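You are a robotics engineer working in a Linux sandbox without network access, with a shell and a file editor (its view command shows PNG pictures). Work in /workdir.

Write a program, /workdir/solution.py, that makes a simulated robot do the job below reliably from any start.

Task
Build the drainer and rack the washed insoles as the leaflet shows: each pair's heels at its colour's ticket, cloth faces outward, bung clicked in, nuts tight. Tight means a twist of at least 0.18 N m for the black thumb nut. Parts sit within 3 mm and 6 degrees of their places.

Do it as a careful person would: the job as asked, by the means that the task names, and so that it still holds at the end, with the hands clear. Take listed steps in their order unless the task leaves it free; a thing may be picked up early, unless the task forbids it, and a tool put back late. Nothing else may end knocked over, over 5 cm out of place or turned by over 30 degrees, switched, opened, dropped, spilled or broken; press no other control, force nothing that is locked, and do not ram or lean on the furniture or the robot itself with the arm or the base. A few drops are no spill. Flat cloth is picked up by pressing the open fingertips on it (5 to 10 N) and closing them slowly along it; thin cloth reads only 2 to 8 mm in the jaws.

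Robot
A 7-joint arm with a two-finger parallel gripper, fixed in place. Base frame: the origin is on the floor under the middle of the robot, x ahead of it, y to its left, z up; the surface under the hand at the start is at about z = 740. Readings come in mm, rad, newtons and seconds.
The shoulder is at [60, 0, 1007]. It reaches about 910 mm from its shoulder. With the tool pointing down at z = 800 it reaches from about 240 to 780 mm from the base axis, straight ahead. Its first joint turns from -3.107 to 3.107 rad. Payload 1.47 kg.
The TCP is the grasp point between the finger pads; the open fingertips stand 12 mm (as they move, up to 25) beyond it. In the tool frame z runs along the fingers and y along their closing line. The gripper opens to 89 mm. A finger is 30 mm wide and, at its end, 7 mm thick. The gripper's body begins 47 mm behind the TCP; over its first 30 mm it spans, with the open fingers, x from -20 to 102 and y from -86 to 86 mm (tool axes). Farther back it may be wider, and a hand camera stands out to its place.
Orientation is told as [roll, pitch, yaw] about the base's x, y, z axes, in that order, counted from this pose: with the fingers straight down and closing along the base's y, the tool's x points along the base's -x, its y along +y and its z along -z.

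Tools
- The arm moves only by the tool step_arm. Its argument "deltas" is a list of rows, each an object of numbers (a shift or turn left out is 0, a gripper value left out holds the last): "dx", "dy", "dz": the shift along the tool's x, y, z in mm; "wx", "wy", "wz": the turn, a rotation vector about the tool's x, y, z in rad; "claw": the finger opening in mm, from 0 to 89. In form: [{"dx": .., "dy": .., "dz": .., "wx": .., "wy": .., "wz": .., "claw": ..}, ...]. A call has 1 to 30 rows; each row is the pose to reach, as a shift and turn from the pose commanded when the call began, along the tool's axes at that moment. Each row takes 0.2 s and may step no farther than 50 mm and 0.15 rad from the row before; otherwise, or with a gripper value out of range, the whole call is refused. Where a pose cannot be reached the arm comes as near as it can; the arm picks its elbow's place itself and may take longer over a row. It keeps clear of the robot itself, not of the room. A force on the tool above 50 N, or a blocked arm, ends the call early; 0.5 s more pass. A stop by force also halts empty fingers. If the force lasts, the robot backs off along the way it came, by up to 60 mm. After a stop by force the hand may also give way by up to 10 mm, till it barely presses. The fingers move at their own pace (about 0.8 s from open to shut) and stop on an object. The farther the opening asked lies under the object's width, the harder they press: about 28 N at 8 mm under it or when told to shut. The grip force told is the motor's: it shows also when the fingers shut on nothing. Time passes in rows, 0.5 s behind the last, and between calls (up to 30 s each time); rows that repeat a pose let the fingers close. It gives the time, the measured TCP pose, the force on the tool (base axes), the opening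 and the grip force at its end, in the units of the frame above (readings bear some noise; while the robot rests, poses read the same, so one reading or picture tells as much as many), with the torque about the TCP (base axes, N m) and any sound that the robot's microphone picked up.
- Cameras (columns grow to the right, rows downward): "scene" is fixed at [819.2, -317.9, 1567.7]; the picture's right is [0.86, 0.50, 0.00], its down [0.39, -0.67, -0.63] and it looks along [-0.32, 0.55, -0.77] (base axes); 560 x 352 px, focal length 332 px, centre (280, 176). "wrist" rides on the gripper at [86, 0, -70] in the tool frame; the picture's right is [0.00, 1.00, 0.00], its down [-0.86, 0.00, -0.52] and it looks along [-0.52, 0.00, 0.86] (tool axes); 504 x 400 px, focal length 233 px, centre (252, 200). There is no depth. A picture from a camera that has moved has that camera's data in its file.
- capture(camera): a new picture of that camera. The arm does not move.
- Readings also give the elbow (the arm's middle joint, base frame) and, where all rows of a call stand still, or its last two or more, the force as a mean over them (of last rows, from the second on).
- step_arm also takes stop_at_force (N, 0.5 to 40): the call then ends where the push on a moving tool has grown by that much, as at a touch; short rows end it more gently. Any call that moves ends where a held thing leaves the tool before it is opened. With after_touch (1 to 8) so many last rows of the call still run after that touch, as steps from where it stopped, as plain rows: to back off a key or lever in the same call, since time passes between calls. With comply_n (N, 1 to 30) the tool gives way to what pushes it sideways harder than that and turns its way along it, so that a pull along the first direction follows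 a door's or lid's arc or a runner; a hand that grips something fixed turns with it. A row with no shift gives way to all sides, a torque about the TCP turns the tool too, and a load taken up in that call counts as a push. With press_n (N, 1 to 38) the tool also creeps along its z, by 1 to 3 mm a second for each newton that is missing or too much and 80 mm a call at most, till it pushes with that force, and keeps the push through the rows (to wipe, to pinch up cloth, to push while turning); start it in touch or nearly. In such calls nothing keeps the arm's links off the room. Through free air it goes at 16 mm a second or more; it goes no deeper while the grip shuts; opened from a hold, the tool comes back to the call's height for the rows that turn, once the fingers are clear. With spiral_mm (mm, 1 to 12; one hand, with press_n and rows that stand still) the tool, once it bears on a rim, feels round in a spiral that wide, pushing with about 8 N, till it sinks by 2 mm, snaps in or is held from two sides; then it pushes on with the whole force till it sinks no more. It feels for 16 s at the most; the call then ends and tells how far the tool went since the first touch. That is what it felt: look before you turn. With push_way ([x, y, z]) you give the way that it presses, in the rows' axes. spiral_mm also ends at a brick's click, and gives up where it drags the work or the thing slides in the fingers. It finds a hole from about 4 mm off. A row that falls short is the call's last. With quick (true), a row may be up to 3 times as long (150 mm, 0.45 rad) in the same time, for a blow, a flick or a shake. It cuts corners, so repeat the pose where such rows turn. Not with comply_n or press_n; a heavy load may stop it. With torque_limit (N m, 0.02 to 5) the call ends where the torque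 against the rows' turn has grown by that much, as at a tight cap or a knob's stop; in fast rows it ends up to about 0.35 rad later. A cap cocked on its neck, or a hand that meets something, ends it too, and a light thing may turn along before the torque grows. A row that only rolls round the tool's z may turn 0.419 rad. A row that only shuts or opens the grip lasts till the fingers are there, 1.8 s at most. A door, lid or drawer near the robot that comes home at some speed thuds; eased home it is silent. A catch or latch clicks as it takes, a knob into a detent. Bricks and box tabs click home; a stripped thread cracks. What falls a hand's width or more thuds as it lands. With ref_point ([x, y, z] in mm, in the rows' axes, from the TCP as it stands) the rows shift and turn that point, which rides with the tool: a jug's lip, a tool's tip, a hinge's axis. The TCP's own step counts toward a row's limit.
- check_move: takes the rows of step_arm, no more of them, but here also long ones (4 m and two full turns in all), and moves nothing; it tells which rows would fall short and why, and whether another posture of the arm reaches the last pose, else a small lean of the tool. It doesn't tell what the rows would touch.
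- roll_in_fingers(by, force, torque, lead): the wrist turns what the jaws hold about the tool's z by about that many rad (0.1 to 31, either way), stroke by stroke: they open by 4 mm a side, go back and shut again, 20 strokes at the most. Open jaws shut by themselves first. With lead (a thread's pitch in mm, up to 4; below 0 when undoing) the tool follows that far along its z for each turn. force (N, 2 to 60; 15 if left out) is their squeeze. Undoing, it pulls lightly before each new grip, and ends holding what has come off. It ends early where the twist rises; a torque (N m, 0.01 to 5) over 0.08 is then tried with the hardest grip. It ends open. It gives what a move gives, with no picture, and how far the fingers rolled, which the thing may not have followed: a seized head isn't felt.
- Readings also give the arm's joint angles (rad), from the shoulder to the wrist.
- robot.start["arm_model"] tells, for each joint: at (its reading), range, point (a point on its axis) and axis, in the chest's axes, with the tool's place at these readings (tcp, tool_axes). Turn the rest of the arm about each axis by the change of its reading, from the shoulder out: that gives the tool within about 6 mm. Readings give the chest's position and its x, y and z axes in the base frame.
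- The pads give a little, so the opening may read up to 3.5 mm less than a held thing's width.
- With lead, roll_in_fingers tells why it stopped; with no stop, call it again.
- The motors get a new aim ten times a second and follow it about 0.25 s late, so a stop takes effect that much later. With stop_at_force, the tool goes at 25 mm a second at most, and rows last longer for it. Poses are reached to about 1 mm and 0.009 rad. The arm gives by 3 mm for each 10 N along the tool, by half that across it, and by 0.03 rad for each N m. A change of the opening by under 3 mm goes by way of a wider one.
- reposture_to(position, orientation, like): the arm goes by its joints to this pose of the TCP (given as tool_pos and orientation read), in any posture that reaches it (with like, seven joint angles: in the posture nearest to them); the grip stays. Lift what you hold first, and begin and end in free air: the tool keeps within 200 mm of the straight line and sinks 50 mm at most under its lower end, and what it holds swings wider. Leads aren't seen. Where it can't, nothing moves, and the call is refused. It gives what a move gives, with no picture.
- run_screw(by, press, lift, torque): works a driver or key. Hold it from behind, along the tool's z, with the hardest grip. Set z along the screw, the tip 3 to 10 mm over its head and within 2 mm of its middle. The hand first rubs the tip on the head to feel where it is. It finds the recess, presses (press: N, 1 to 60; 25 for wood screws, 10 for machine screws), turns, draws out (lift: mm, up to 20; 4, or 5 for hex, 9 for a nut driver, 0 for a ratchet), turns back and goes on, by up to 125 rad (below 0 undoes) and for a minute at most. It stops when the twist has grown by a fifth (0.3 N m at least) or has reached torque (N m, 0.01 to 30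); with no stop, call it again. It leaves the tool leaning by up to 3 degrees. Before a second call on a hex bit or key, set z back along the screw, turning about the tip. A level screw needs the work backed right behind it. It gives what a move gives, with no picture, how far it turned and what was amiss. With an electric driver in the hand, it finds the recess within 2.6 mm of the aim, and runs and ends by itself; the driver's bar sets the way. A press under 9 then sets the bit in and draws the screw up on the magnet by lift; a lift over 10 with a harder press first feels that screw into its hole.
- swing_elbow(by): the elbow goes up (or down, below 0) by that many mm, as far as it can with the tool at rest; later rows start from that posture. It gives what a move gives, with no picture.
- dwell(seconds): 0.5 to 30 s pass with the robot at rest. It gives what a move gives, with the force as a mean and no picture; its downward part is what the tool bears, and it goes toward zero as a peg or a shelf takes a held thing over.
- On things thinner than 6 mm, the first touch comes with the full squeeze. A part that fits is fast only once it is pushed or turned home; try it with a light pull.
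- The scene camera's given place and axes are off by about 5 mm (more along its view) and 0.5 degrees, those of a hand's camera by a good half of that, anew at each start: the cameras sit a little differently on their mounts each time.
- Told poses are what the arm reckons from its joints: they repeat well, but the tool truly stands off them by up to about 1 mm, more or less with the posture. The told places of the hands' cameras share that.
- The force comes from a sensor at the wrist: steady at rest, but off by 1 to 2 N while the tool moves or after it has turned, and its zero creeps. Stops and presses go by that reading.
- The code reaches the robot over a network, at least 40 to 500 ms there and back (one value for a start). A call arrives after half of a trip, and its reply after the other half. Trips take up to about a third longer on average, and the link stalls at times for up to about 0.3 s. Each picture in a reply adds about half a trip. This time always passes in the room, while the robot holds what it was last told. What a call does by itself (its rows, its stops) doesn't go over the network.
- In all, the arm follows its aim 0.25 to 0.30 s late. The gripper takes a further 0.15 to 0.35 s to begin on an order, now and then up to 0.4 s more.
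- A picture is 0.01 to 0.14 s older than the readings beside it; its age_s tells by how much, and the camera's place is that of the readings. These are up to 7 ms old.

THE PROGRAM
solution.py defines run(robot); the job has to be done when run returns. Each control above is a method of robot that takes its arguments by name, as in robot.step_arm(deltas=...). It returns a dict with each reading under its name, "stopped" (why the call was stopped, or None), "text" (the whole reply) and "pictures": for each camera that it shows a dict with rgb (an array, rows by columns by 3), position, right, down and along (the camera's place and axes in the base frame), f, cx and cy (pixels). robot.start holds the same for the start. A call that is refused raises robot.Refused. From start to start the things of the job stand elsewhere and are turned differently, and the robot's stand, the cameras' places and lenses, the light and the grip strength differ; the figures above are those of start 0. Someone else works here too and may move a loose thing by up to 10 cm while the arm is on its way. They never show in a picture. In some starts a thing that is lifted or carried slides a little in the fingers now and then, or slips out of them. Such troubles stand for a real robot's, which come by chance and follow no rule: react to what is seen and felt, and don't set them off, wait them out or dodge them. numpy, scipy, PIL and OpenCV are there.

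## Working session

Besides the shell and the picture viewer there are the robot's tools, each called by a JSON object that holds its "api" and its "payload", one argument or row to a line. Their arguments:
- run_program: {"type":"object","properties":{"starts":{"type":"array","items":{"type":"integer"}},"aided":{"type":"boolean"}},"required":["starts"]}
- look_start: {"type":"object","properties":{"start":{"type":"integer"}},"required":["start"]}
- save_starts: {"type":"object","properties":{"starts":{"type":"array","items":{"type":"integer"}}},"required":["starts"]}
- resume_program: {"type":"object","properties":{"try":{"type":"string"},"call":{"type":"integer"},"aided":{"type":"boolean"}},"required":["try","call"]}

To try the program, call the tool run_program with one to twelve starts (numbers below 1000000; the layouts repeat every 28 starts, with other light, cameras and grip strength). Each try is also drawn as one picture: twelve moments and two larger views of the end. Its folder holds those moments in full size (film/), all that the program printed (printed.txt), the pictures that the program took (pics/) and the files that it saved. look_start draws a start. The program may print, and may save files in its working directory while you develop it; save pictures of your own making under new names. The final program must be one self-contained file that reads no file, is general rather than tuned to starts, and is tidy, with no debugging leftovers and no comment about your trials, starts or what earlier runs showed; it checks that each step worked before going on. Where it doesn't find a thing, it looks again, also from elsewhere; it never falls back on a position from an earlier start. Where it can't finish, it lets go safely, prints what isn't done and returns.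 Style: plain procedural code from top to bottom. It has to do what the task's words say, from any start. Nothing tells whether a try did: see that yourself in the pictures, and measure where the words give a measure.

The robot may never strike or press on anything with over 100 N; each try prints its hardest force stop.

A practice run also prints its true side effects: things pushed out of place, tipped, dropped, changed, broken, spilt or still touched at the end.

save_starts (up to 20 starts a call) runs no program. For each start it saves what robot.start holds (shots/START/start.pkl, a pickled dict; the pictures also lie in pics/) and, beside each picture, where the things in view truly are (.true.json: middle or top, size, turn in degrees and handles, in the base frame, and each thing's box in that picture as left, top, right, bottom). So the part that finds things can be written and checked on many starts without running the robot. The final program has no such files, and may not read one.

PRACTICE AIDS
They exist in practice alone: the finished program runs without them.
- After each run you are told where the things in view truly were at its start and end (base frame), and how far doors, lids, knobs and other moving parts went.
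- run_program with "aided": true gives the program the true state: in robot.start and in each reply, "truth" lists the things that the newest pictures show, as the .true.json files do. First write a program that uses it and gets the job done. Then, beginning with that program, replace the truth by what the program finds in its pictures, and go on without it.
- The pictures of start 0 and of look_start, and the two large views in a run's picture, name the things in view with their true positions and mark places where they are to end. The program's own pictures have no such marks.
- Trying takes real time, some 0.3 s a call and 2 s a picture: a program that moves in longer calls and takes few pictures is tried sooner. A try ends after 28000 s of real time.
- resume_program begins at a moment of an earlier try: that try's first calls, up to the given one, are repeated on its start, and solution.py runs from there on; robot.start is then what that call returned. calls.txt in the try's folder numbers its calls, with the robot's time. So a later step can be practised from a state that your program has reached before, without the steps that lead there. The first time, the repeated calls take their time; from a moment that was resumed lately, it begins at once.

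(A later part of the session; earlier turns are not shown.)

View /workdir/v/scene6.png

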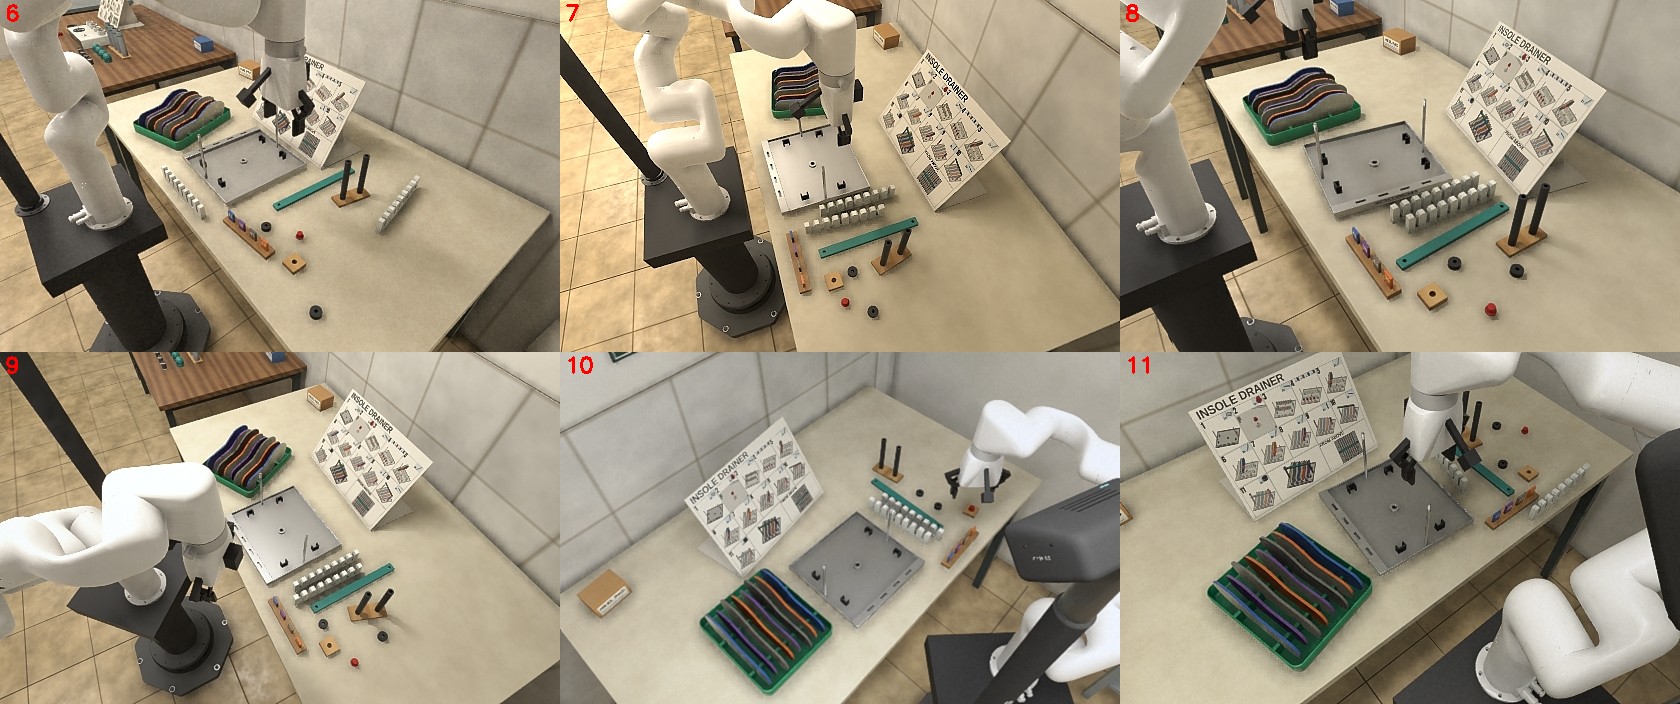

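```bash
cd /workdir; cat > u.py <<'E'
import pickle,cv2,numpy as np,json
def load(i): return pickle.load(open(f'/workdir/shots/{i}/start.pkl','rb'))
def ray(p,u,v): return np.array(p['along'])+np.array(p['right'])*(u-p['cx'])/p['f']+np.array(p['down'])*(v-p['cy'])/p['f']
def onz(p,u,v,z):
    r=ray(p,u,v); return np.array(p['position'])+r*(z-p['position'][2])/r[2]
def proj(p,P):
    d=np.asarray(P,float)-p['position']; z=d@p['along']
    return np.stack([p['cx']+p['f']*(d@p['right'])/z,p['cy']+p['f']*(d@p['down'])/z],-1)
def pic(path):
    p=json.load(open(path.replace('.png','.json')))
    for k in('position','right','down','along'): p[k]=np.array(p[k])
    p['rgb']=cv2.imread(path)[:,:,::-1].copy(); return p
def tri(obs):
    A=np.zeros((3,3));b=np.zeros(3)
    for p,u,v in obs:
        r=ray(p,u,v);r/=np.linalg.norm(r);M=np.eye(3)-np.outer(r,r);A+=M;b+=M@p['position']
    return np.linalg.solve(A,b)
def ortho(p,c,yaw,z,w,h,res=0.5):
    a=np.radians(yaw);ex=np.array([np.cos(a),np.sin(a),0]);ey=np.array([-np.sin(a),np.cos(a),0])
    X,Y=np.meshgrid(np.arange(-w/2,w/2,res)+res/2,-(np.arange(-h/2,h/2,res)+res/2))
    P=np.array([c[0],c[1],z])+X[...,None]*ex+Y[...,None]*ey
    uv=proj(p,P).astype(np.float32)-0.5
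    return cv2.remap(p['rgb'],uv[...,0],uv[...,1],cv2.INTER_CUBIC)
def save(n,im,k=1):
    if k!=1: im=cv2.resize(im,None,fx=k,fy=k,interpolation=cv2.INTER_CUBIC)
    cv2.imwrite('/workdir/v/'+n+'.png',im[:,:,::-1] if im.ndim==3 else im)
def grid(ims,c):
    ims=list(ims)
    while len(ims)%c: ims.append(np.zeros_like(ims[0]))
    return np.vstack([np.hstack(ims[j:j+c]) for j in range(0,len(ims),c)])
E
python3 - <<'E'
from u import *
s=load(1);p=s['pictures']['scene']
a=onz(p,180,198,740);b=onz(p,286,122,740);print(a,b,np.linalg.norm(a-b))
for z in (900,950,1000): 
    c=onz(p,121,119,z);d=onz(p,216,47,z);print(c,d,np.linalg.norm(c-d))
save('a',load(11)['pictures']['scene']['rgb'][:180,50:280],5)
E
```

```text
[736.64692552 205.8306537  740.        ] [ 679.83581375 -272.70860402  740.        ] 481.8997028478089
[994.94288325 167.142828   900.        ] [1038.7164405  -301.81946105  900.        ] 471.0007992118653
[936.13323188 189.79459676 950.        ] [ 977.01477292 -248.18445437  950.        ] 439.8828817163668
[ 877.3235805   212.44636552 1000.        ] [ 915.31310534 -194.5494477  1000.        ] 408.76496422086825
```

View /workdir/v/a.png

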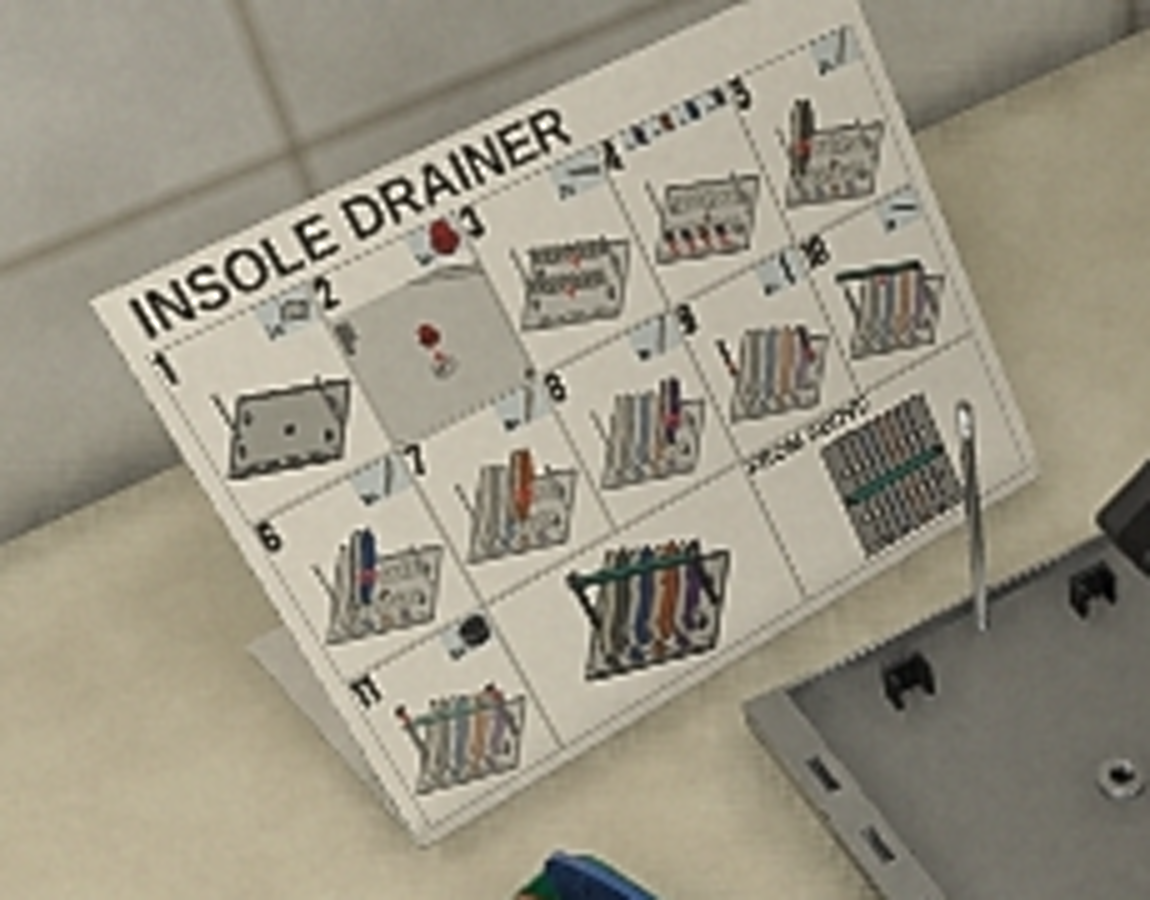

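```bash
cd /workdir; python3 - <<'E'
from u import *
for i in (1,29,57,85,0,28,56,84):
    s=load(i);print(i,s['pictures']['scene']['position'],s['pictures']['scene']['f'],s['tool_pos'],s['pictures']['wrist']['position']-s['tool_pos'],s['pictures']['wrist']['along'])
save('a',np.vstack([grid([load(i)['pictures']['scene']['rgb'][:,28:-28] for i in (1,29,57,85)],4),grid([load(i)['pictures']['wrist']['rgb'] for i in (1,29,57,85)],4)]))
E
```

```text
1 [ 104.8  510.  1656.8] 352.2 [341.9, -350.1, 1022.3] [-85.5   0.8  70.2] [ 5.193e-01  5.000e-04 -8.546e-01]
29 [ 120.1  677.3 1495.6] 362.7 [337.5, -401.0, 1031.2] [-86.2   1.5  70.6] [ 0.5172 -0.0009 -0.8559]
57 [ 225.9 -615.4 1732.5] 346.8 [444.1, 244.4, 1007.3] [-85.4   0.3  70.2] [ 0.5179 -0.001  -0.8555]
85 [  82.3  621.2 1539. ] 416.6 [455.6, 80.9, 1004.0] [-86.4   1.4  70.3] [ 0.5167 -0.002  -0.8562]
0 [ 819.2 -317.9 1567.7] 331.7 [377.8, 376.9, 1089.0] [-86.6  -0.4  70.1] [ 0.5174 -0.0012 -0.8558]
28 [ 812.7 -286.5 1600.6] 301.5 [260.1, 301.7, 1032.8] [-86.   -1.2  70.3] [ 0.5178 -0.     -0.8556]
56 [ 544.5 -486.8 1975.3] 434.0 [466.4, 112.9, 1006.4] [-86.8  -0.8  70.5] [ 5.169e-01  1.000e-04 -8.560e-01]
84 [ 591.1 -585.8 1886.2] 438.7 [151.9, 392.6, 1018.3] [-86.1   1.1  70.2] [ 0.5196  0.0011 -0.8544]
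```

View /workdir/v/a.png

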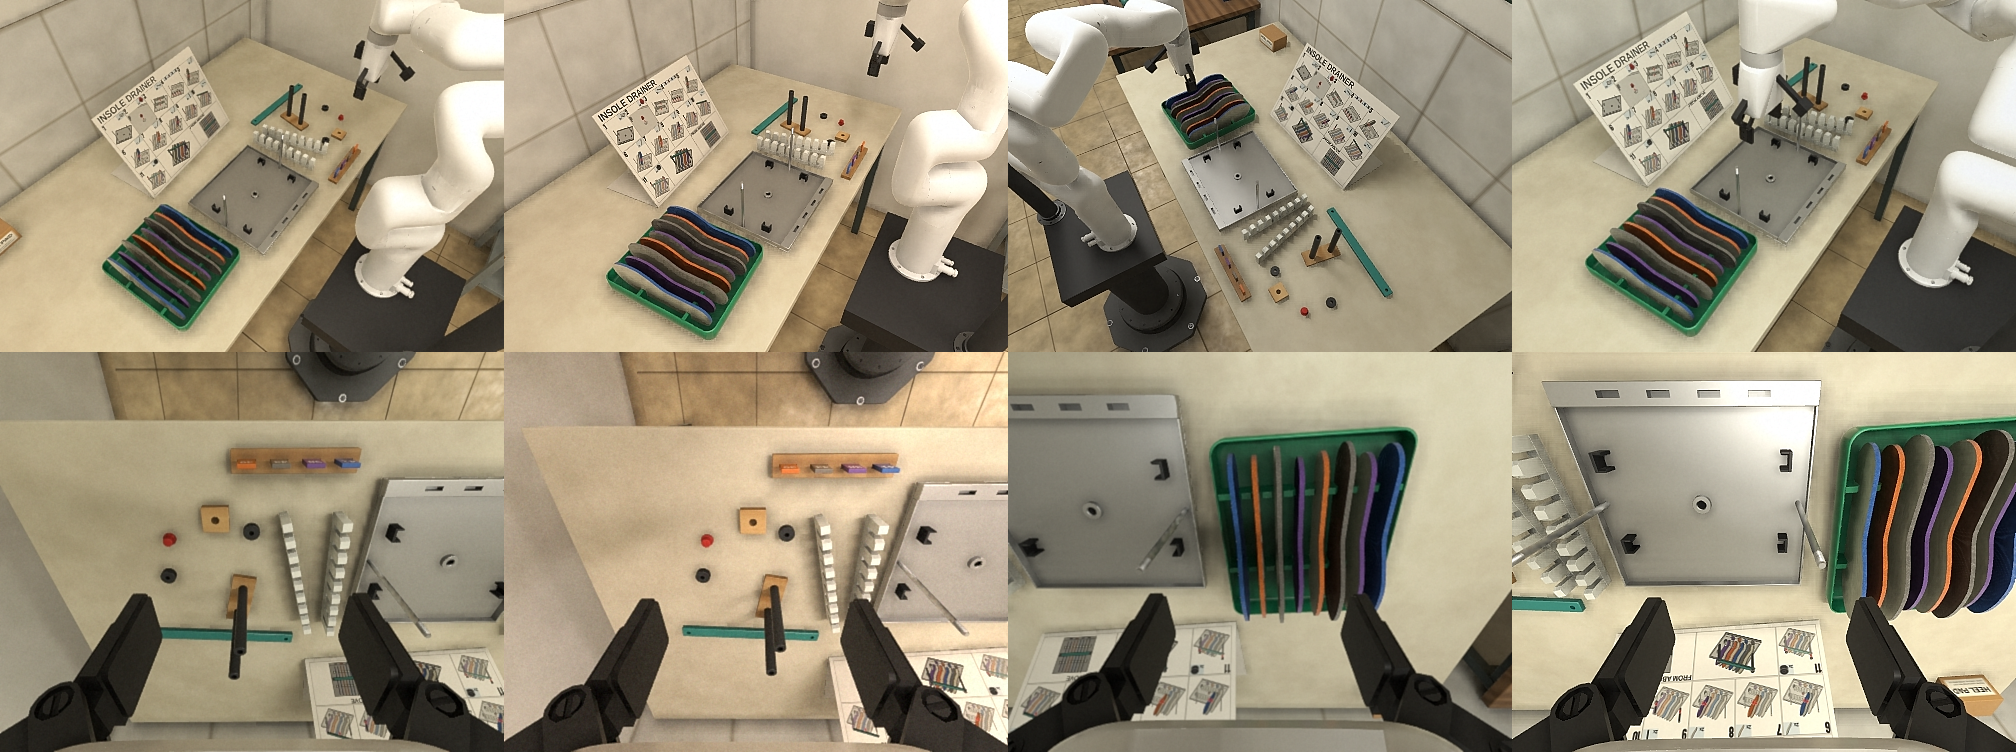

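```bash
cd /workdir; python3 - <<'E'
from u import *
a=load(1)['pictures']['scene'];b=load(57)['pictures']['scene']
for x,y in (((121,119),(327,38)),((216,47),(438,90)),((180,198),(293,125)),((258,132),(366,191))):
    print(tri([(a,*x),(b,*y)]))
E
cat > base.py <<'E'
import numpy as np, cv2, json, pickle
from scipy.spatial.transform import Rotation as Rot
R0=np.diag([-1.,1.,-1.])
S={}
def rot_of(o): return Rot.from_euler('xyz',o).as_matrix()@R0
def down(yaw): return rot_of([0,0,yaw])
def init(robot):
    S['r']=robot; note(robot.start); S['p']=S['mp'].copy(); S['R']=S['mR'].copy()
def note(r):
    S['last']=r
    if 'tool_pos' in r: S['mp']=np.array(r['tool_pos'],float);S['mR']=rot_of(r['orientation'])
    return r
def row(p,R,claw=None):
    d=S['R'].T@(p-S['p']);w=Rot.from_matrix(S['R'].T@R).as_rotvec()
    r=dict(zip(('dx','dy','dz','wx','wy','wz'),map(float,(*d,*w))))
    if claw is not None: r['claw']=float(claw)
    return r
def go(p=None,R=None,claw=None,step=40,astep=.14,**kw):
    p=S['p'] if p is None else np.array(p,float);R=S['R'] if R is None else R
    p0,Ra=S['p'],S['R'];w=Rot.from_matrix(Ra.T@R).as_rotvec()
    n=max(1,int(np.ceil(max(np.linalg.norm(p-p0)/step,np.linalg.norm(w)/astep))))
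    poses=[(p0+(p-p0)*k/n,Ra@Rot.from_rotvec(w*k/n).as_matrix()) for k in range(1,n+1)]
    for i in range(0,n,20):
        ch=poses[i:i+20]
        r=note(S['r'].step_arm(deltas=[row(a,b,claw) for a,b in ch],**kw))
        S['p'],S['R']=ch[-1]
        e=np.linalg.norm(S['mp']-S['p'])
        if r['stopped'] or e>5:
            print('STOP',r['text']);S['p'],S['R']=S['mp'].copy(),S['mR'].copy();break
    print('go',np.round(S['p'],1),'err',np.round(S['mp']-S['p'],1),np.round(Rot.from_matrix(S['R'].T@S['mR']).as_rotvec(),4),r['ft_force'],r['gripper_width'],r['t'],r['joint angles'],list(r.get('pictures',{})))
    return r
CAMP=np.array([86,0,-70.]);CAMR=np.array([[0,1,0],[-.856,0,-.517],[-.517,0,.856]]).T
def campose(eye,tgt,dn):
    a=np.array(tgt,float)-eye;a/=np.linalg.norm(a);d=np.array(dn,float);d-=a*(d@a);d/=np.linalg.norm(d);r=np.cross(d,a)
    R=Rot.from_matrix(np.c_[r,d,a]@CAMR.T).as_matrix()
    return eye-R@CAMP,R
E
cat > ex1.py <<'E'
def run(robot):
    init(robot)
    r=go([450,-200,1100],down(0)); print(r['text'], r.keys())
    r=robot.capture(camera='wrist'); print(r['text'],r.keys()); print(r.get('truth'))
    TL=np.array([890,215,988.]);TR=np.array([890,-205,988.]);BL=np.array([720,215,745.])
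    ex=TR-TL;ey=BL-TL;n=np.cross(ey,ex);n/=np.linalg.norm(n)
    if n[2]<0:n=-n
    for v in (.25,.55,.8):
        for u in ((.85,.5,.15) if v!=.55 else (.15,.5,.85)):
            t=TL+ex*u+ey*v
            p,R=campose(t+n*170-ey*.1,t-ey*.1,-ey)
            go(p,R); robot.capture(camera='wrist')
    go([500,0,1050],down(0))
    for p in ([520,0,980],[530,-230,930],[360,-290,850],[400,-450,850],[530,-450,950],[560,300,950],[700,-400,950]):
        go(p); r=robot.capture(camera='wrist')
        for t in r.get('truth',[]): print(t)
E
cat base.py ex1.py > solution.py
```

```text
[ 870.43631999  217.66081896 1014.97747407]
[ 939.62800581 -189.2963149  1035.80524941]
[748.78982389 191.875101   696.91342239]
[ 783.72881488 -210.11575013  689.75316086]
```

```bash
cd /workdir; cat >> u.py <<'E'
def drawbox(im,p,t,k,col=(255,0,255)):
    a=np.radians(t['yaw']);R=np.array([[np.cos(a),-np.sin(a),0],[np.sin(a),np.cos(a),0],[0,0,1]])
    C=np.array([[x,y,z] for x in(-.5,.5) for y in(-.5,.5) for z in(-.5,.5)])
    uv=proj(p,(C*t['size'])@R.T+t['centre'])*k
    for i in range(8):
        for j in range(i):
            if abs(C[i]-C[j]).sum()==1: cv2.line(im,tuple(uv[i].astype(int)),tuple(uv[j].astype(int)),col,1)
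E
python3 - <<'E'
from u import *
ims=[]
for i in (1,57):
    p=load(i)['pictures']['scene'];im=cv2.resize(p['rgb'],None,fx=2,fy=2,interpolation=cv2.INTER_CUBIC)
    for t in json.load(open(f'shots/{i}/pics/000_scene.true.json'))['things']:
        if 'insole' not in t['name']: drawbox(im,p,t,2)
    ims.append(im)
save('a',grid(ims,1))
E
```

```text
(no output)
```

View /workdir/v/a.png

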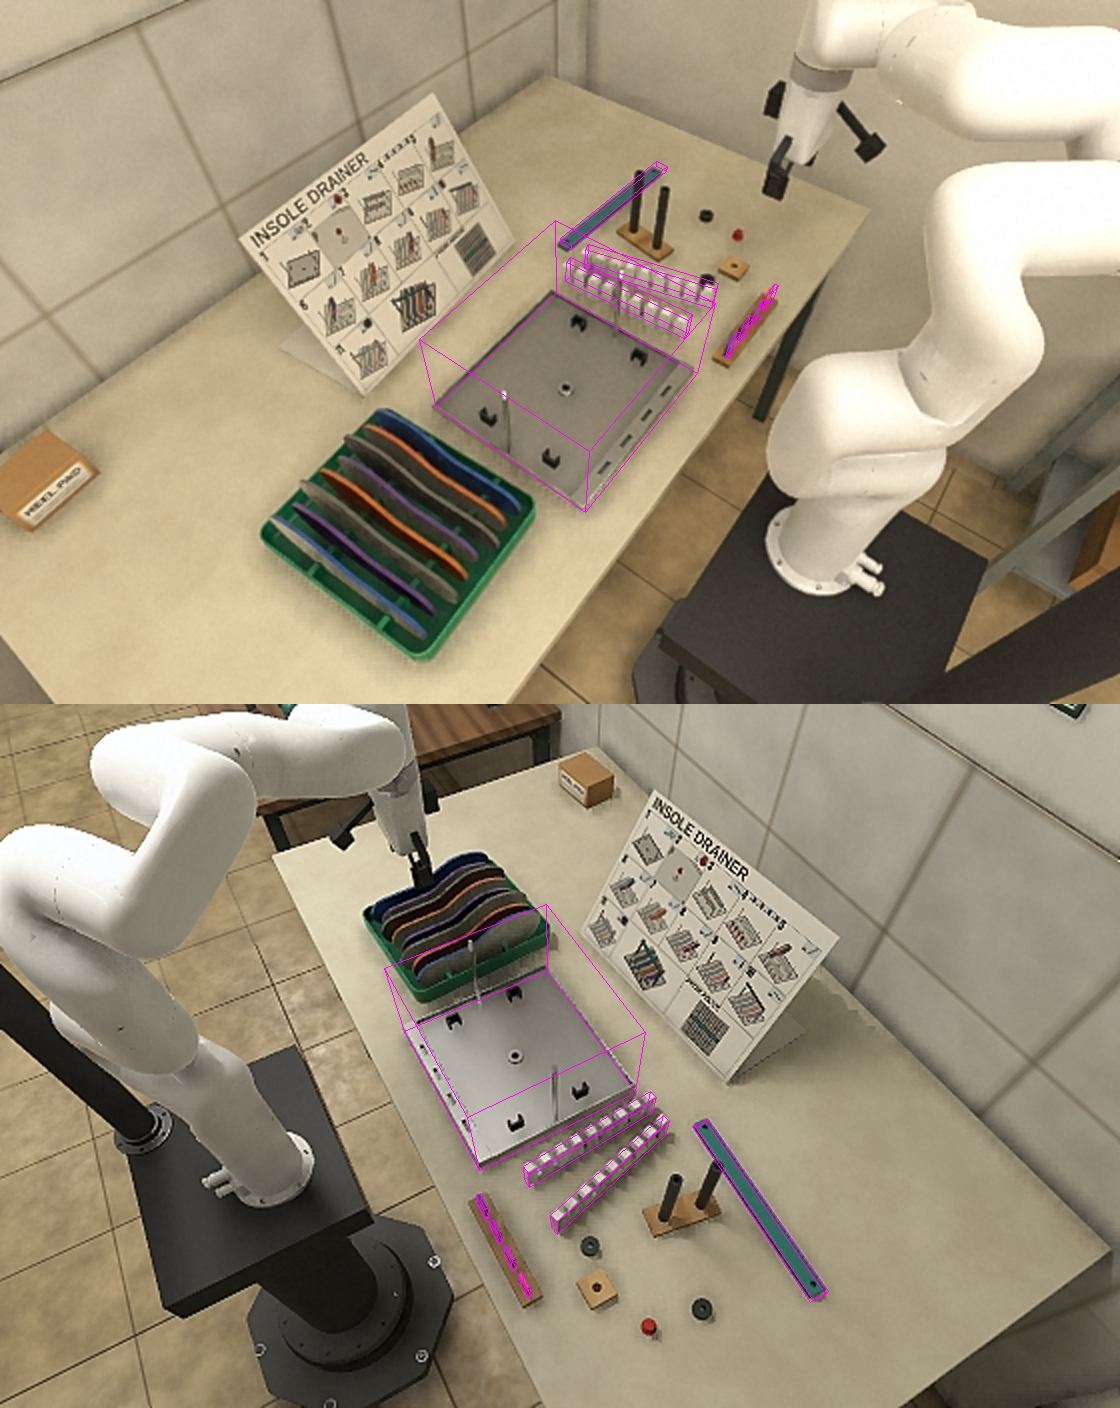

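```bash
cd /workdir; python3 - <<'E'
from u import *
for i,(tl,tr,bl,br) in ((1,((119.5,119),(217,46.5),(180.5,197.5),(257.5,122))),(57,((327,43),(420,117),(290,115),(364,190)))):
    a=load(i)['pictures']['scene']
    BL=onz(a,*bl,740);BR=onz(a,*br,740);print(BL,BR,np.linalg.norm(BL-BR))
    for z in (960,980,1000,1020):
        TL=onz(a,*tl,z);TR=onz(a,*tr,z);print(TL,TR,np.linalg.norm(TL-TR),np.linalg.norm(TL-BL),(TL-BL)@(BR-BL)/400)
E
```

```text
[736.82518664 203.56391626 740.        ] [ 764.42996314 -207.50061387  740.        ] 411.99037805927856
[927.78092194 196.95319952 960.        ] [ 964.06988927 -241.86021279  960.        ] 440.3113670746352 291.38942057126565 19.971803913377556
[904.15919628 205.93846934 980.        ] [ 939.40657442 -220.27983929  980.        ] 427.6732681344907 292.58555891571547 9.107808479697606
[ 880.53747062  214.92373916 1000.        ] [ 914.74325957 -198.69946579 1000.        ] 415.03516919434605 297.29155074568007 -1.756186953982326
[ 856.91574496  223.90900898 1020.        ] [ 890.07994473 -177.11909229 1020.        ] 402.3970702542016 305.34515715351836 -12.620182387662316
[728.01872973 201.45203948 740.        ] [ 771.65589706 -218.41414339  740.        ] 422.1277222499415
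[913.32478539 263.82255395 960.        ] [ 956.91598235 -179.588005    960.        ] 445.548107655753 294.3270550553188 -45.25259618343555
[895.52737994 241.05951048 980.        ] [ 937.99000223 -190.87116344  980.        ] 434.0128815675782 295.3436975013945 -23.30058665387815
[ 877.72997449  218.29646701 1000.        ] [ 919.0640221  -202.15432189 1000.        ] 422.47765547940344 300.4949110171065 -1.3485771243207592
[ 859.93256905  195.53342354 1020.        ] [ 900.13804197 -213.43748034 1020.        ] 410.94242939122864 309.5743707377717 20.60343240523663
```

```bash
cd /workdir; sed -i 's/TL=np.array(\[890,215,988.\]);TR=np.array(\[890,-205,988.\]);BL=np.array(\[720,215,745.\])/TL=np.array([884,214,997.]);TR=np.array([916,-203,997.]);BL=np.array([737,204,740.])/' ex1.py; sed -i 's/p,R=campose(t+n\*170-ey\*.1,t-ey\*.1,-ey)/p,R=campose(t+n*155-ey*.08,t-ey*.08,-ey)/; s/(.25,.55,.8)/(.28,.55,.84)/' ex1.py; cat base.py ex1.py > solution.py
```

```text
(no output)
```

{"api": "run_program", "payload": {
  "starts": [1],
  "aided": true
}}

```text
start 1: the program ran to its end; ended at 25 s after 35 calls; force stops 0; side effects: none; picture: runs/004_start1/film.png
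truly, at the start (base frame, mm): drainer pan middle [483.0, -4.0, 824.0], turned -90.0 degrees; slotted comb middle [512.0, -204.0, 764.0], turned 4.0 degrees; slotted comb middle [509.0, -270.0, 764.0], turned 14.0 degrees; washed grey insole middle [524.0, 273.0, 792.0], turned -86.0 degrees; washed grey insole middle [518.0, 357.0, 792.0], turned -86.0 degrees; grey ticket middle [316.0, -311.0, 764.0], turned -90.0 degrees; washed blue insole middle [527.0, 217.0, 791.0], turned -86.0 degrees; washed blue insole middle [515.0, 413.0, 791.0], turned -86.0 degrees; blue ticket middle [316.0, -223.0, 764.0], turned -90.0 degrees; washed orange insole middle [520.0, 329.0, 789.0], turned -86.0 degrees; washed orange insole middle [525.0, 245.0, 789.0], turned -86.0 degrees; orange ticket middle [317.0, -355.0, 764.0], turned -90.0 degrees; washed purple insole middle [516.0, 385.0, 788.0], turned -86.0 degrees; washed purple insole middle [522.0, 301.0, 788.0], turned -86.0 degrees; purple ticket middle [316.0, -267.0, 764.0], turned -90.0 degrees; carrying handle middle [676.0, -412.0, 746.0], turned -93.0 degrees
truly, at the end (base frame, mm): drainer pan middle [483.0, -4.0, 824.0], turned -90.0 degrees; slotted comb middle [512.0, -204.0, 764.0], turned 4.0 degrees; slotted comb middle [509.0, -270.0, 764.0], turned 14.0 degrees; washed grey insole middle [524.0, 273.0, 792.0], turned -86.0 degrees; washed grey insole middle [518.0, 357.0, 792.0], turned -86.0 degrees; washed blue insole middle [527.0, 217.0, 791.0], turned -86.0 degrees; washed blue insole middle [515.0, 413.0, 791.0], turned -86.0 degrees; washed orange insole middle [520.0, 329.0, 789.0], turned -86.0 degrees; washed orange insole middle [525.0, 245.0, 789.0], turned -86.0 degrees; washed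 purple insole middle [516.0, 385.0, 788.0], turned -86.0 degrees; washed purple insole middle [522.0, 301.0, 788.0], turned -86.0 degrees; carrying handle middle [676.0, -412.0, 746.0], turned -93.0 degrees; leaflet middle [842.0, -4.0, 873.0], turned -85.0 degrees
.0, 0.0, 0.0], [0.0, 1.0, 0.0], [0.0, 0.0, 1.0]]
go [840.9 -32.2 991.1] err [0. 0. 0.] [0. 0. 0.] [0.1, -0.3, 0.0] 88.8 24.8 [-0.082, 1.356, -0.304, -0.054, 0.377, 1.398, 3.007] []
{'name': 'drainer pan', 'centre': [483.0, -4.0, 824.0], 'size': [304.0, 288.0, 169.0], 'yaw': -90.0, 'tilt': 0, 'foot_top_z': [740.0, 909.0]}
{'name': 'slotted comb', 'centre': [512.0, -204.0, 764.0], 'size': [238.0, 14.0, 48.0], 'yaw': 4.0, 'tilt': 0, 'foot_top_z': [740.0, 788.0]}
{'name': 'slotted comb', 'centre': [509.0, -270.0, 764.0], 'size': [238.0, 14.0, 48.0], 'yaw': 14.0, 'tilt': 0, 'foot_top_z': [740.0, 788.0]}
{'name': 'washed grey insole', 'centre': [524.0, 273.0, 792.0], 'size': [6.0, 268.0, 88.0], 'yaw': -86.0, 'tilt': 0, 'foot_top_z': [748.0, 836.0]}
{'name': 'washed grey insole', 'centre': [518.0, 357.0, 792.0], 'size': [6.0, 268.0, 88.0], 'yaw': -86.0, 'tilt': 0, 'foot_top_z': [748.0, 836.0]}
{'name': 'grey ticket', 'centre': [316.0, -311.0, 764.0], 'size': [24.0, 6.0, 40.0], 'yaw': -90.0, 'tilt': 0, 'foot_top_z': [744.0, 784.0]}
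{'name': 'washed blue insole', 'centre': [527.0, 217.0, 791.0], 'size': [6.0, 258.0, 85.0], 'yaw': -86.0, 'tilt': 0, 'foot_top_z': [748.0, 833.0]}
{'name': 'washed blue insole', 'centre': [515.0, 413.0, 791.0], 'size': [6.0, 258.0, 85.0], 'yaw': -86.0, 'tilt': 0, 'foot_top_z': [748.0, 833.0]}
{'name': 'blue ticket', 'centre': [316.0, -223.0, 764.0], 'size': [24.0, 6.0, 40.0], 'yaw': -90.0, 'tilt': 0, 'foot_top_z': [744.0, 784.0]}
{'name': 'washed orange insole', 'centre': [520.0, 329.0, 789.0], 'size': [6.0, 250.0, 82.0], 'yaw': -86.0, 'tilt': 0, 'foot_top_z': [748.0, 830.0]}
{'name': 'washed orange insole', 'centre': [525.0, 245.0, 789.0], 'size': [6.0, 250.0, 82.0], 'yaw': -86.0, 'tilt': 0, 'foot_top_z': [748.0, 830.0]}
{'name': 'orange ticket', 'centre': [317.0, -355.0, 764.0], 'size': [24.0, 6.0, 40.0], 'yaw': -90.0, 'tilt': 0, 'foot_top_z': [744.0, 784.0]}
{'name': 'washed purple insole', 'centre': [516.0, 385.0, 788.0], 'size': [6.0, 240.0, 79.0], 'yaw': -86.0, 'tilt': 0, 'foot_top_z': [748.0, 827.0]}
{'name': 'washed purple insole', 'centre': [522.0, 301.0, 788.0], 'size': [6.0, 240.0, 79.0], 'yaw': -86.0, 'tilt': 0, 'foot_top_z': [748.0, 827.0]}
{'name': 'purple ticket', 'centre': [316.0, -267.0, 764.0], 'size': [24.0, 6.0, 40.0], 'yaw': -90.0, 'tilt': 0, 'foot_top_z': [744.0, 784.0]}
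{'name': 'carrying handle', 'centre': [676.0, -412.0, 746.0], 'size': [304.0, 26.0, 12.0], 'yaw': -93.0, 'tilt': 0, 'foot_top_z': [740.0, 752.0]}
```

```bash
cd /workdir; grep -v "^{'name" runs/004_start1/printed.txt | cut -c1-300| head -90; ls runs/004_start1 runs/004_start1/pics; cat runs/004_start1/calls.txt | cut -c1-200 | head
```

```text
go [ 450. -200. 1100.] err [-0.3 -0.2 -0.6] [0.002 0.    0.003] [0.1, -0.1, -0.4] 88.8 1.9 [-0.682, -0.136, 0.19, 1.806, 0.024, 1.468, 2.648] []
t: 1.9
tool_pos: [449.7, -200.2, 1099.4]
orientation: [-0.002, 0.0, -0.003]
ft_force: [0.1, -0.1, -0.4]
wrist_torque: [-0.01, 0.01, 0.0]
gripper_width: 88.8
grasp_force: 0.0
joint angles: [-0.682, -0.136, 0.19, 1.806, 0.024, 1.468, 2.648]
elbow: [75.0, -0.0, 1304.2]
joints allow a turn about the tool's z of: [0.349, -5.76]
chest position: [-0.0, -0.1, 1006.9]
chest axes: [[1.0, 0.0, 0.0], [0.0, 1.0, 0.0], [0.0, 0.0, 1.0]] dict_keys(['stopped', 'text', 't', 'tool_pos', 'orientation', 'ft_force', 'wrist_torque', 'gripper_width', 'grasp_force', 'joint angles', 'elbow', "joints allow a turn about the tool's z of", 'chest position', 'chest axes', 'truth', 'pi
taken dict_keys(['stopped', 'text', 'taken', 'truth', 'pictures'])
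[{'name': 'drainer pan', 'centre': [483.0, -4.0, 824.0], 'size': [304.0, 288.0, 169.0], 'yaw': -90.0, 'tilt': 0, 'foot_top_z': [740.0, 909.0]}, {'name': 'slotted comb', 'centre': [512.0, -204.0, 764.0], 'size': [238.0, 14.0, 48.0], 'yaw': 4.0, 'tilt': 0, 'foot_top_z': [740.0, 788.0]}, {'name': 'slot
go [ 856.6 -144.5 1003.2] err [-2.   1.6 -2.1] [-0.     -0.0011 -0.0023] [0.3, 0.1, -0.4] 88.8 6.3 [-0.173, 1.119, -0.206, 0.408, 0.363, 1.143, 2.777] []
STOP t: 8.2
tool_pos: [850.1, -34.2, 1003.3]
orientation: [0.004, -0.501, 0.073]
ft_force: [0.0, -0.5, -0.3]
wrist_torque: [0.05, -0.01, 0.03]
gripper_width: 88.8
grasp_force: 0.0
joint angles: [-0.082, 1.356, -0.25, -0.059, 0.326, 1.347, 3.004]
elbow: [355.1, -36.9, 1019.0]
out of reach, approached as far as the arm can: row 4 (row 4: joint 4 at its end (1 is at the shoulder); short by 37.0 mm and 0.0 rad)
joints allow a turn about the tool's z of: [0.0, -5.934]
chest position: [-0.0, -0.1, 1006.9]
chest axes: [[1.0, 0.0001, 0.0], [-0.0001, 1.0, 0.0], [0.0, 0.0, 1.0]]
go [ 850.1  -34.2 1003.3] err [0. 0. 0.] [0. 0. 0.] [0.0, -0.5, -0.3] 88.8 8.2 [-0.082, 1.356, -0.25, -0.059, 0.326, 1.347, 3.004] []
STOP t: 9.3
tool_pos: [850.2, -10.1, 1003.4]
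orientation: [0.004, -0.501, 0.073]
ft_force: [-0.2, -0.2, -0.1]
wrist_torque: [0.03, -0.04, 0.01]
gripper_width: 88.8
grasp_force: 0.0
joint angles: [-0.049, 1.363, -0.258, -0.075, 0.318, 1.353, 3.04]
elbow: [356.0, -27.8, 1016.8]
out of reach, approached as far as the arm can: row 1 (row 1: joint 4, 7 at its end (1 is at the shoulder); short by 13.0 mm and 0.0 rad)
joints allow a turn about the tool's z of: [0.0, -5.934]
chest position: [-0.0, -0.1, 1006.9]
chest axes: [[1.0, 0.0, 0.0], [0.0, 1.0, -0.0001], [0.0, 0.0001, 1.0]]
go [ 850.2  -10.1 1003.4] err [0. 0. 0.] [0. 0. 0.] [-0.2, -0.2, -0.1] 88.8 9.3 [-0.049, 1.363, -0.258, -0.075, 0.318, 1.353, 3.04] []
STOP t: 10.4
tool_pos: [849.7, -6.8, 1002.2]
orientation: [0.007, -0.488, 0.071]
ft_force: [-0.1, -0.3, 0.0]
wrist_torque: [0.02, 0.0, 0.02]
gripper_width: 88.8
grasp_force: 0.0
joint angles: [-0.04, 1.346, -0.258, -0.044, 0.316, 1.353, 3.042]
elbow: [356.0, -24.8, 1023.1]
out of reach, approached as far as the arm can: row 1 (row 1: joint 4, 7 at its end (1 is at the shoulder); short by 32.0 mm and 0.0 rad)
joints allow a turn about the tool's z of: [0.0, -6.109]
chest position: [-0.0, -0.1, 1006.9]
chest axes: [[1.0, 0.0, 0.0], [0.0, 1.0, 0.0], [0.0, 0.0, 1.0]]
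go [ 849.7   -6.8 1002.2] err [0. 0. 0.] [0. 0. 0.] [-0.1, -0.3, 0.0] 88.8 10.4 [-0.04, 1.346, -0.258, -0.044, 0.316, 1.353, 3.042] []
STOP t: 11.6
tool_pos: [849.9, -6.7, 1001.6]
orientation: [0.007, -0.488, 0.071]
ft_force: [-0.1, -0.3, 0.1]
wrist_torque: [0.03, 0.0, 0.02]
gripper_width: 88.8
grasp_force: 0.1
joint angles: [-0.04, 1.351, -0.258, -0.049, 0.316, 1.353, 3.042]
elbow: [355.9, -25.1, 1021.3]
out of reach, approached as far as the arm can: row 1 (row 1: joint 4, 7 at its end (1 is at the shoulder); short by 26.0 mm and 0.0 rad)
joints allow a turn about the tool's z of: [0.0, -6.109]
chest position: [-0.0, -0.1, 1006.9]
chest axes: [[1.0, 0.0, 0.0], [0.0, 1.0, 0.0], [0.0, 0.0, 1.0]]
go [ 849.9   -6.7 1001.6] err [0. 0. 0.] [0. 0. 0.] [-0.1, -0.3, 0.1] 88.8 11.6 [-0.04, 1.351, -0.258, -0.049, 0.316, 1.353, 3.042] []
STOP t: 12.7
tool_pos: [849.5, -15.1, 997.8]
orientation: [0.009, -0.488, 0.071]
ft_force: [-0.1, 0.0, 0.1]
wrist_torque: [-0.02, 0.01, 0.0]
gripper_width: 88.8
grasp_force: 0.0
joint angles: [-0.056, 1.367, -0.255, -0.066, 0.319, 1.354, 3.032]
elbow: [356.0, -30.1, 1017.1]
out of reach, approached as far as the arm can: row 1 (row 1: joint 4, 7 at its end (1 is at the shoulder); short by 31.0 mm and 0.0 rad)
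joints allow a turn about the tool's z of: [0.0, -5.934]
chest position: [-0.0, -0.1, 1006.9]
chest axes: [[1.0, 0.0, 0.0], [0.0, 1.0, 0.0], [0.0, 0.0, 1.0]]
go [849.5 -15.1 997.8] err [0. 0. 0.] [0. 0. 0.] [-0.1, 0.0, 0.1] 88.8 12.7 [-0.056, 1.367, -0.255, -0.066, 0.319, 1.354, 3.032] []
STOP t: 13.8
tool_pos: [849.1, -18.2, 995.1]
orientation: [0.009, -0.488, 0.071]
ft_force: [0.2, -0.1, 0.0]
runs/004_start1:
calls.txt
film
film.png
pics
printed.txt
solution.py

runs/004_start1/pics:
000_scene.json
000_scene.png
000_wrist.json
000_wrist.png
002_wrist.json
002_wrist.png
005_wrist.json
005_wrist.png
007_wrist.json
007_wrist.png
009_wrist.json
009_wrist.png
011_wrist.json
011_wrist.png
014_wrist.json
014_wrist.png
016_wrist.json
016_wrist.png
018_wrist.json
018_wrist.png
020_wrist.json
020_wrist.png
022_wrist.json
022_wrist.png
026_wrist.json
026_wrist.png
028_wrist.json
028_wrist.png
030_wrist.json
030_wrist.png
032_wrist.json
032_wrist.png
035_wrist.json
035_wrist.png
037_wrist.json
037_wrist.png
039_wrist.json
039_wrist.png
1 1.9 s step_arm
2 2.0 s capture
3 6.3 s step_arm
4 6.5 s capture
5 8.2 s step_arm
6 8.3 s capture
7 9.3 s step_arm
8 9.5 s capture
9 10.4 s step_arm
10 10.6 s capture
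```

View /workdir/runs/004_start1/film.png

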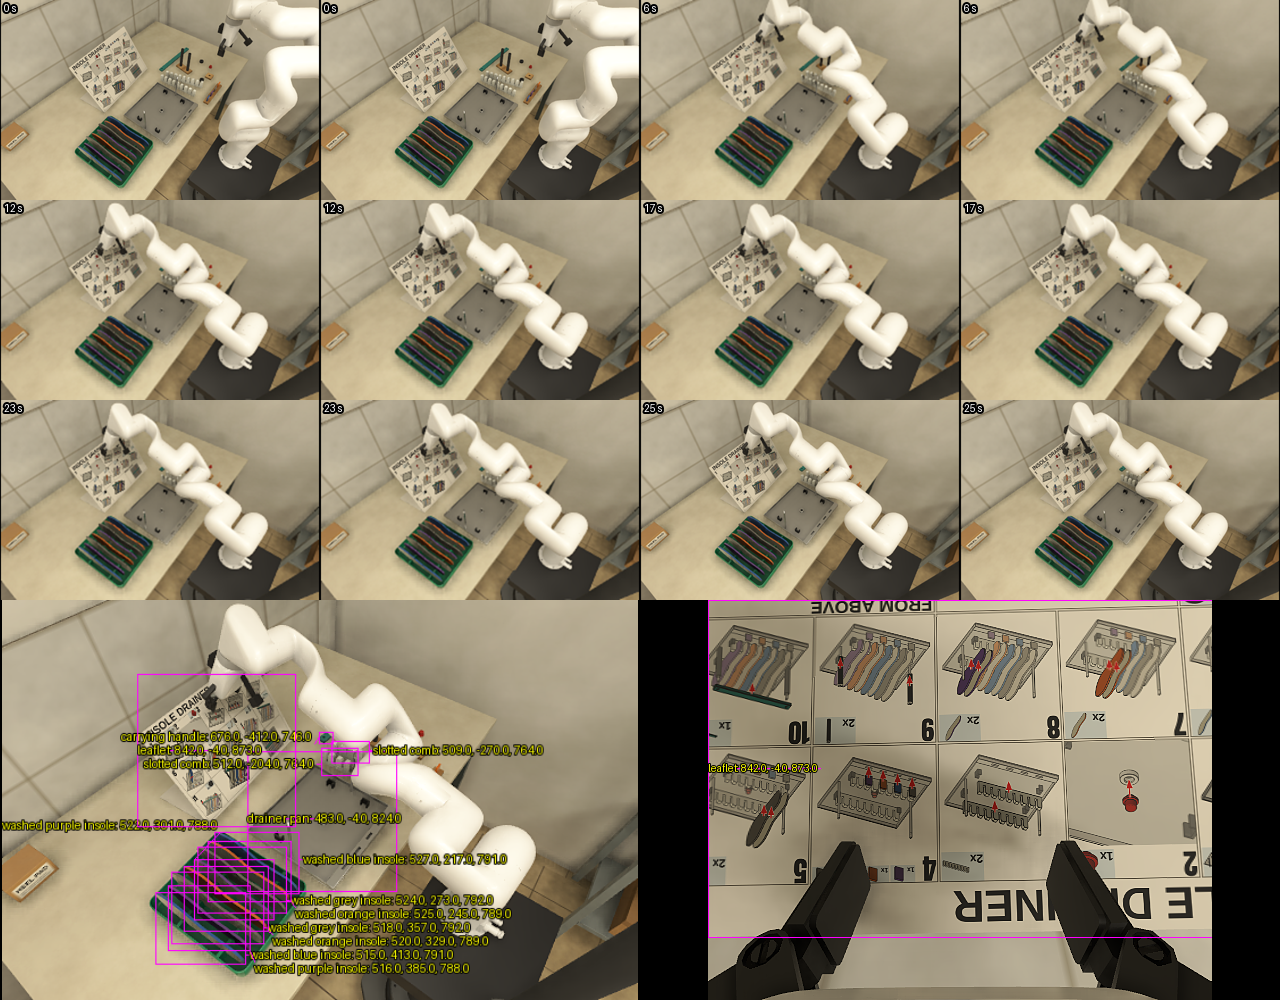

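```bash
cd /workdir; cat > ex1.py <<'E'
def run(robot):
    init(robot)
    go([450,-250,1100],down(1.2))
    go([450,-200,1100],down(2.8))
    TL=np.array([884,214,997.]);TR=np.array([916,-203,997.]);BL=np.array([737,204,740.])
    ex=TR-TL;ey=BL-TL;n=np.cross(ey,ex);n/=np.linalg.norm(n)
    if n[2]<0:n=-n
    e=ey/np.linalg.norm(ey)
    first=True
    for v in (.28,.55,.82):
        for u in ((.85,.62,.38,.15) if v!=.55 else (.15,.38,.62,.85)):
            t=TL+ex*u+ey*v
            p,R=campose(t+n*135-e*60,t+e*10,ey)
            if first: go(p+[-150,0,60],R);first=False
            go(p,R); robot.capture(camera='wrist')
    go(S['p']+[-80,0,180])
    go([500,0,1050],down(np.pi))
    seen=set()
    for p in ([460,0,980],[490,-230,930],[320,-290,850],[400,-450,850],[530,-450,950],[480,300,980],[640,-400,980]):
        go(p); r=robot.capture(camera='wrist')
        for t in r.get('truth',[]):
            if str(t) not in seen: print(t);seen.add(str(t))
E
cat base.py ex1.py > solution.py
```

```text
(no output)
```

{"api": "run_program", "payload": {
  "starts": [1],
  "aided": true
}}

```text
start 1: the program ran to its end; ended at 53 s after 43 calls; force stops 0; side effects: none; picture: runs/005_start1/film.png
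truly, at the start (base frame, mm): drainer pan middle [483.0, -4.0, 824.0], turned -90.0 degrees; slotted comb middle [512.0, -204.0, 764.0], turned 4.0 degrees; slotted comb middle [509.0, -270.0, 764.0], turned 14.0 degrees; washed grey insole middle [524.0, 273.0, 792.0], turned -86.0 degrees; washed grey insole middle [518.0, 357.0, 792.0], turned -86.0 degrees; grey ticket middle [316.0, -311.0, 764.0], turned -90.0 degrees; washed blue insole middle [527.0, 217.0, 791.0], turned -86.0 degrees; washed blue insole middle [515.0, 413.0, 791.0], turned -86.0 degrees; blue ticket middle [316.0, -223.0, 764.0], turned -90.0 degrees; washed orange insole middle [520.0, 329.0, 789.0], turned -86.0 degrees; washed orange insole middle [525.0, 245.0, 789.0], turned -86.0 degrees; orange ticket middle [317.0, -355.0, 764.0], turned -90.0 degrees; washed purple insole middle [516.0, 385.0, 788.0], turned -86.0 degrees; washed purple insole middle [522.0, 301.0, 788.0], turned -86.0 degrees; purple ticket middle [316.0, -267.0, 764.0], turned -90.0 degrees; carrying handle middle [676.0, -412.0, 746.0], turned -93.0 degrees
truly, at the end (base frame, mm): drainer pan middle [475.0, 41.0, 824.0], turned -92.0 degrees; slotted comb middle [512.0, -204.0, 764.0], turned 4.0 degrees; slotted comb middle [509.0, -270.0, 764.0], turned 14.0 degrees; washed grey insole middle [524.0, 281.0, 792.0], turned -89.0 degrees; washed grey insole middle [522.0, 365.0, 792.0], turned -89.0 degrees; grey ticket middle [316.0, -311.0, 764.0], turned -90.0 degrees; washed blue insole middle [525.0, 225.0, 791.0], turned -89.0 degrees; washed blue insole middle [520.0, 421.0, 791.0], turned -89.0 degrees; blue ticket middle [316.0, -223.0, 764.0], turned -90.0 degrees; washed orange insole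 middle [523.0, 337.0, 789.0], turned -89.0 degrees; washed orange insole middle [525.0, 253.0, 789.0], turned -89.0 degrees; orange ticket middle [317.0, -355.0, 764.0], turned -90.0 degrees; washed purple insole middle [521.0, 393.0, 788.0], turned -89.0 degrees; washed purple insole middle [524.0, 309.0, 788.0], turned -89.0 degrees; purple ticket middle [316.0, -267.0, 764.0], turned -90.0 degrees; carrying handle middle [676.0, -412.0, 746.0], turned -93.0 degrees
0, 784.0]}
{'name': 'washed orange insole', 'centre': [523.0, 337.0, 789.0], 'size': [6.0, 250.0, 82.0], 'yaw': -89.0, 'tilt': 0, 'foot_top_z': [748.0, 830.0]}
{'name': 'washed orange insole', 'centre': [525.0, 253.0, 789.0], 'size': [6.0, 250.0, 82.0], 'yaw': -89.0, 'tilt': 0, 'foot_top_z': [748.0, 830.0]}
{'name': 'orange ticket', 'centre': [317.0, -355.0, 764.0], 'size': [24.0, 6.0, 40.0], 'yaw': -90.0, 'tilt': 0, 'foot_top_z': [744.0, 784.0]}
{'name': 'washed purple insole', 'centre': [521.0, 393.0, 788.0], 'size': [6.0, 240.0, 79.0], 'yaw': -89.0, 'tilt': 0, 'foot_top_z': [748.0, 827.0]}
{'name': 'washed purple insole', 'centre': [524.0, 309.0, 788.0], 'size': [6.0, 240.0, 79.0], 'yaw': -89.0, 'tilt': 0, 'foot_top_z': [748.0, 827.0]}
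{'name': 'purple ticket', 'centre': [316.0, -267.0, 764.0], 'size': [24.0, 6.0, 40.0], 'yaw': -90.0, 'tilt': 0, 'foot_top_z': [744.0, 784.0]}
{'name': 'carrying handle', 'centre': [676.0, -412.0, 746.0], 'size': [304.0, 26.0, 12.0], 'yaw': -93.0, 'tilt': 0, 'foot_top_z': [740.0, 752.0]}
go [ 490. -230.  930.] err [-0.4 -0.7 -0.1] [ 0.003  -0.002   0.0056] [0.1, 0.5, 0.9] 88.8 37.0 [-0.126, 0.106, -0.379, 2.032, 0.047, 1.016, -0.524] []
go [ 320. -290.  850.] err [-1.   0.5  0.1] [-0.      0.      0.0066] [0.2, 0.3, 0.9] 88.8 39.0 [-0.298, -0.094, -0.545, 2.503, -0.075, 0.723, -0.778] []
go [ 400. -450.  850.] err [-0.9 -0.1  0.6] [ 0.002  -0.004   0.0056] [0.0, -0.2, 0.8] 88.8 41.0 [-0.483, 0.492, -0.508, 1.796, 0.288, 0.932, -1.11] []
go [ 530. -450.  950.] err [-2.   0.5 -0.1] [ 0.     -0.004   0.0056] [0.3, 0.4, 0.6] 88.8 42.9 [-0.494, 0.707, -0.445, 1.143, 0.288, 1.353, -0.901] []
go [480. 300. 980.] err [ 0.6  0.2 -0.2] [ 0.     -0.004   0.0056] [-0.2, 0.5, 0.4] 88.8 47.8 [0.504, 0.152, 0.122, 1.82, -0.019, 1.173, 0.639] []
STOP t: 52.4
tool_pos: [632.5, -378.1, 979.0]
orientation: [0.002, -0.004, 3.137]
ft_force: [0.3, -0.1, 0.7]
wrist_torque: [0.0, 0.04, 0.02]
gripper_width: 88.8
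grasp_force: 0.2
joint angles: [-0.522, 1.059, -0.298, 0.393, 0.26, 1.705, -0.63]
elbow: [295.0, -153.1, 1106.1]
out of reach, approached as far as the arm can: row 18 (row 18: the arm is stretched; short by 23.0 mm and 0.0 rad)
joints allow a turn about the tool's z of: [3.665, -2.443]
chest position: [-0.0, -0.1, 1006.9]
chest axes: [[1.0, -0.0001, 0.0], [0.0001, 1.0, 0.0], [0.0, 0.0, 1.0]]
stops so far: 4
go [ 632.5 -378.1  979. ] err [0. 0. 0.] [0. 0. 0.] [0.3, -0.1, 0.7] 88.8 52.4 [-0.522, 1.059, -0.298, 0.393, 0.26, 1.705, -0.63] []
```

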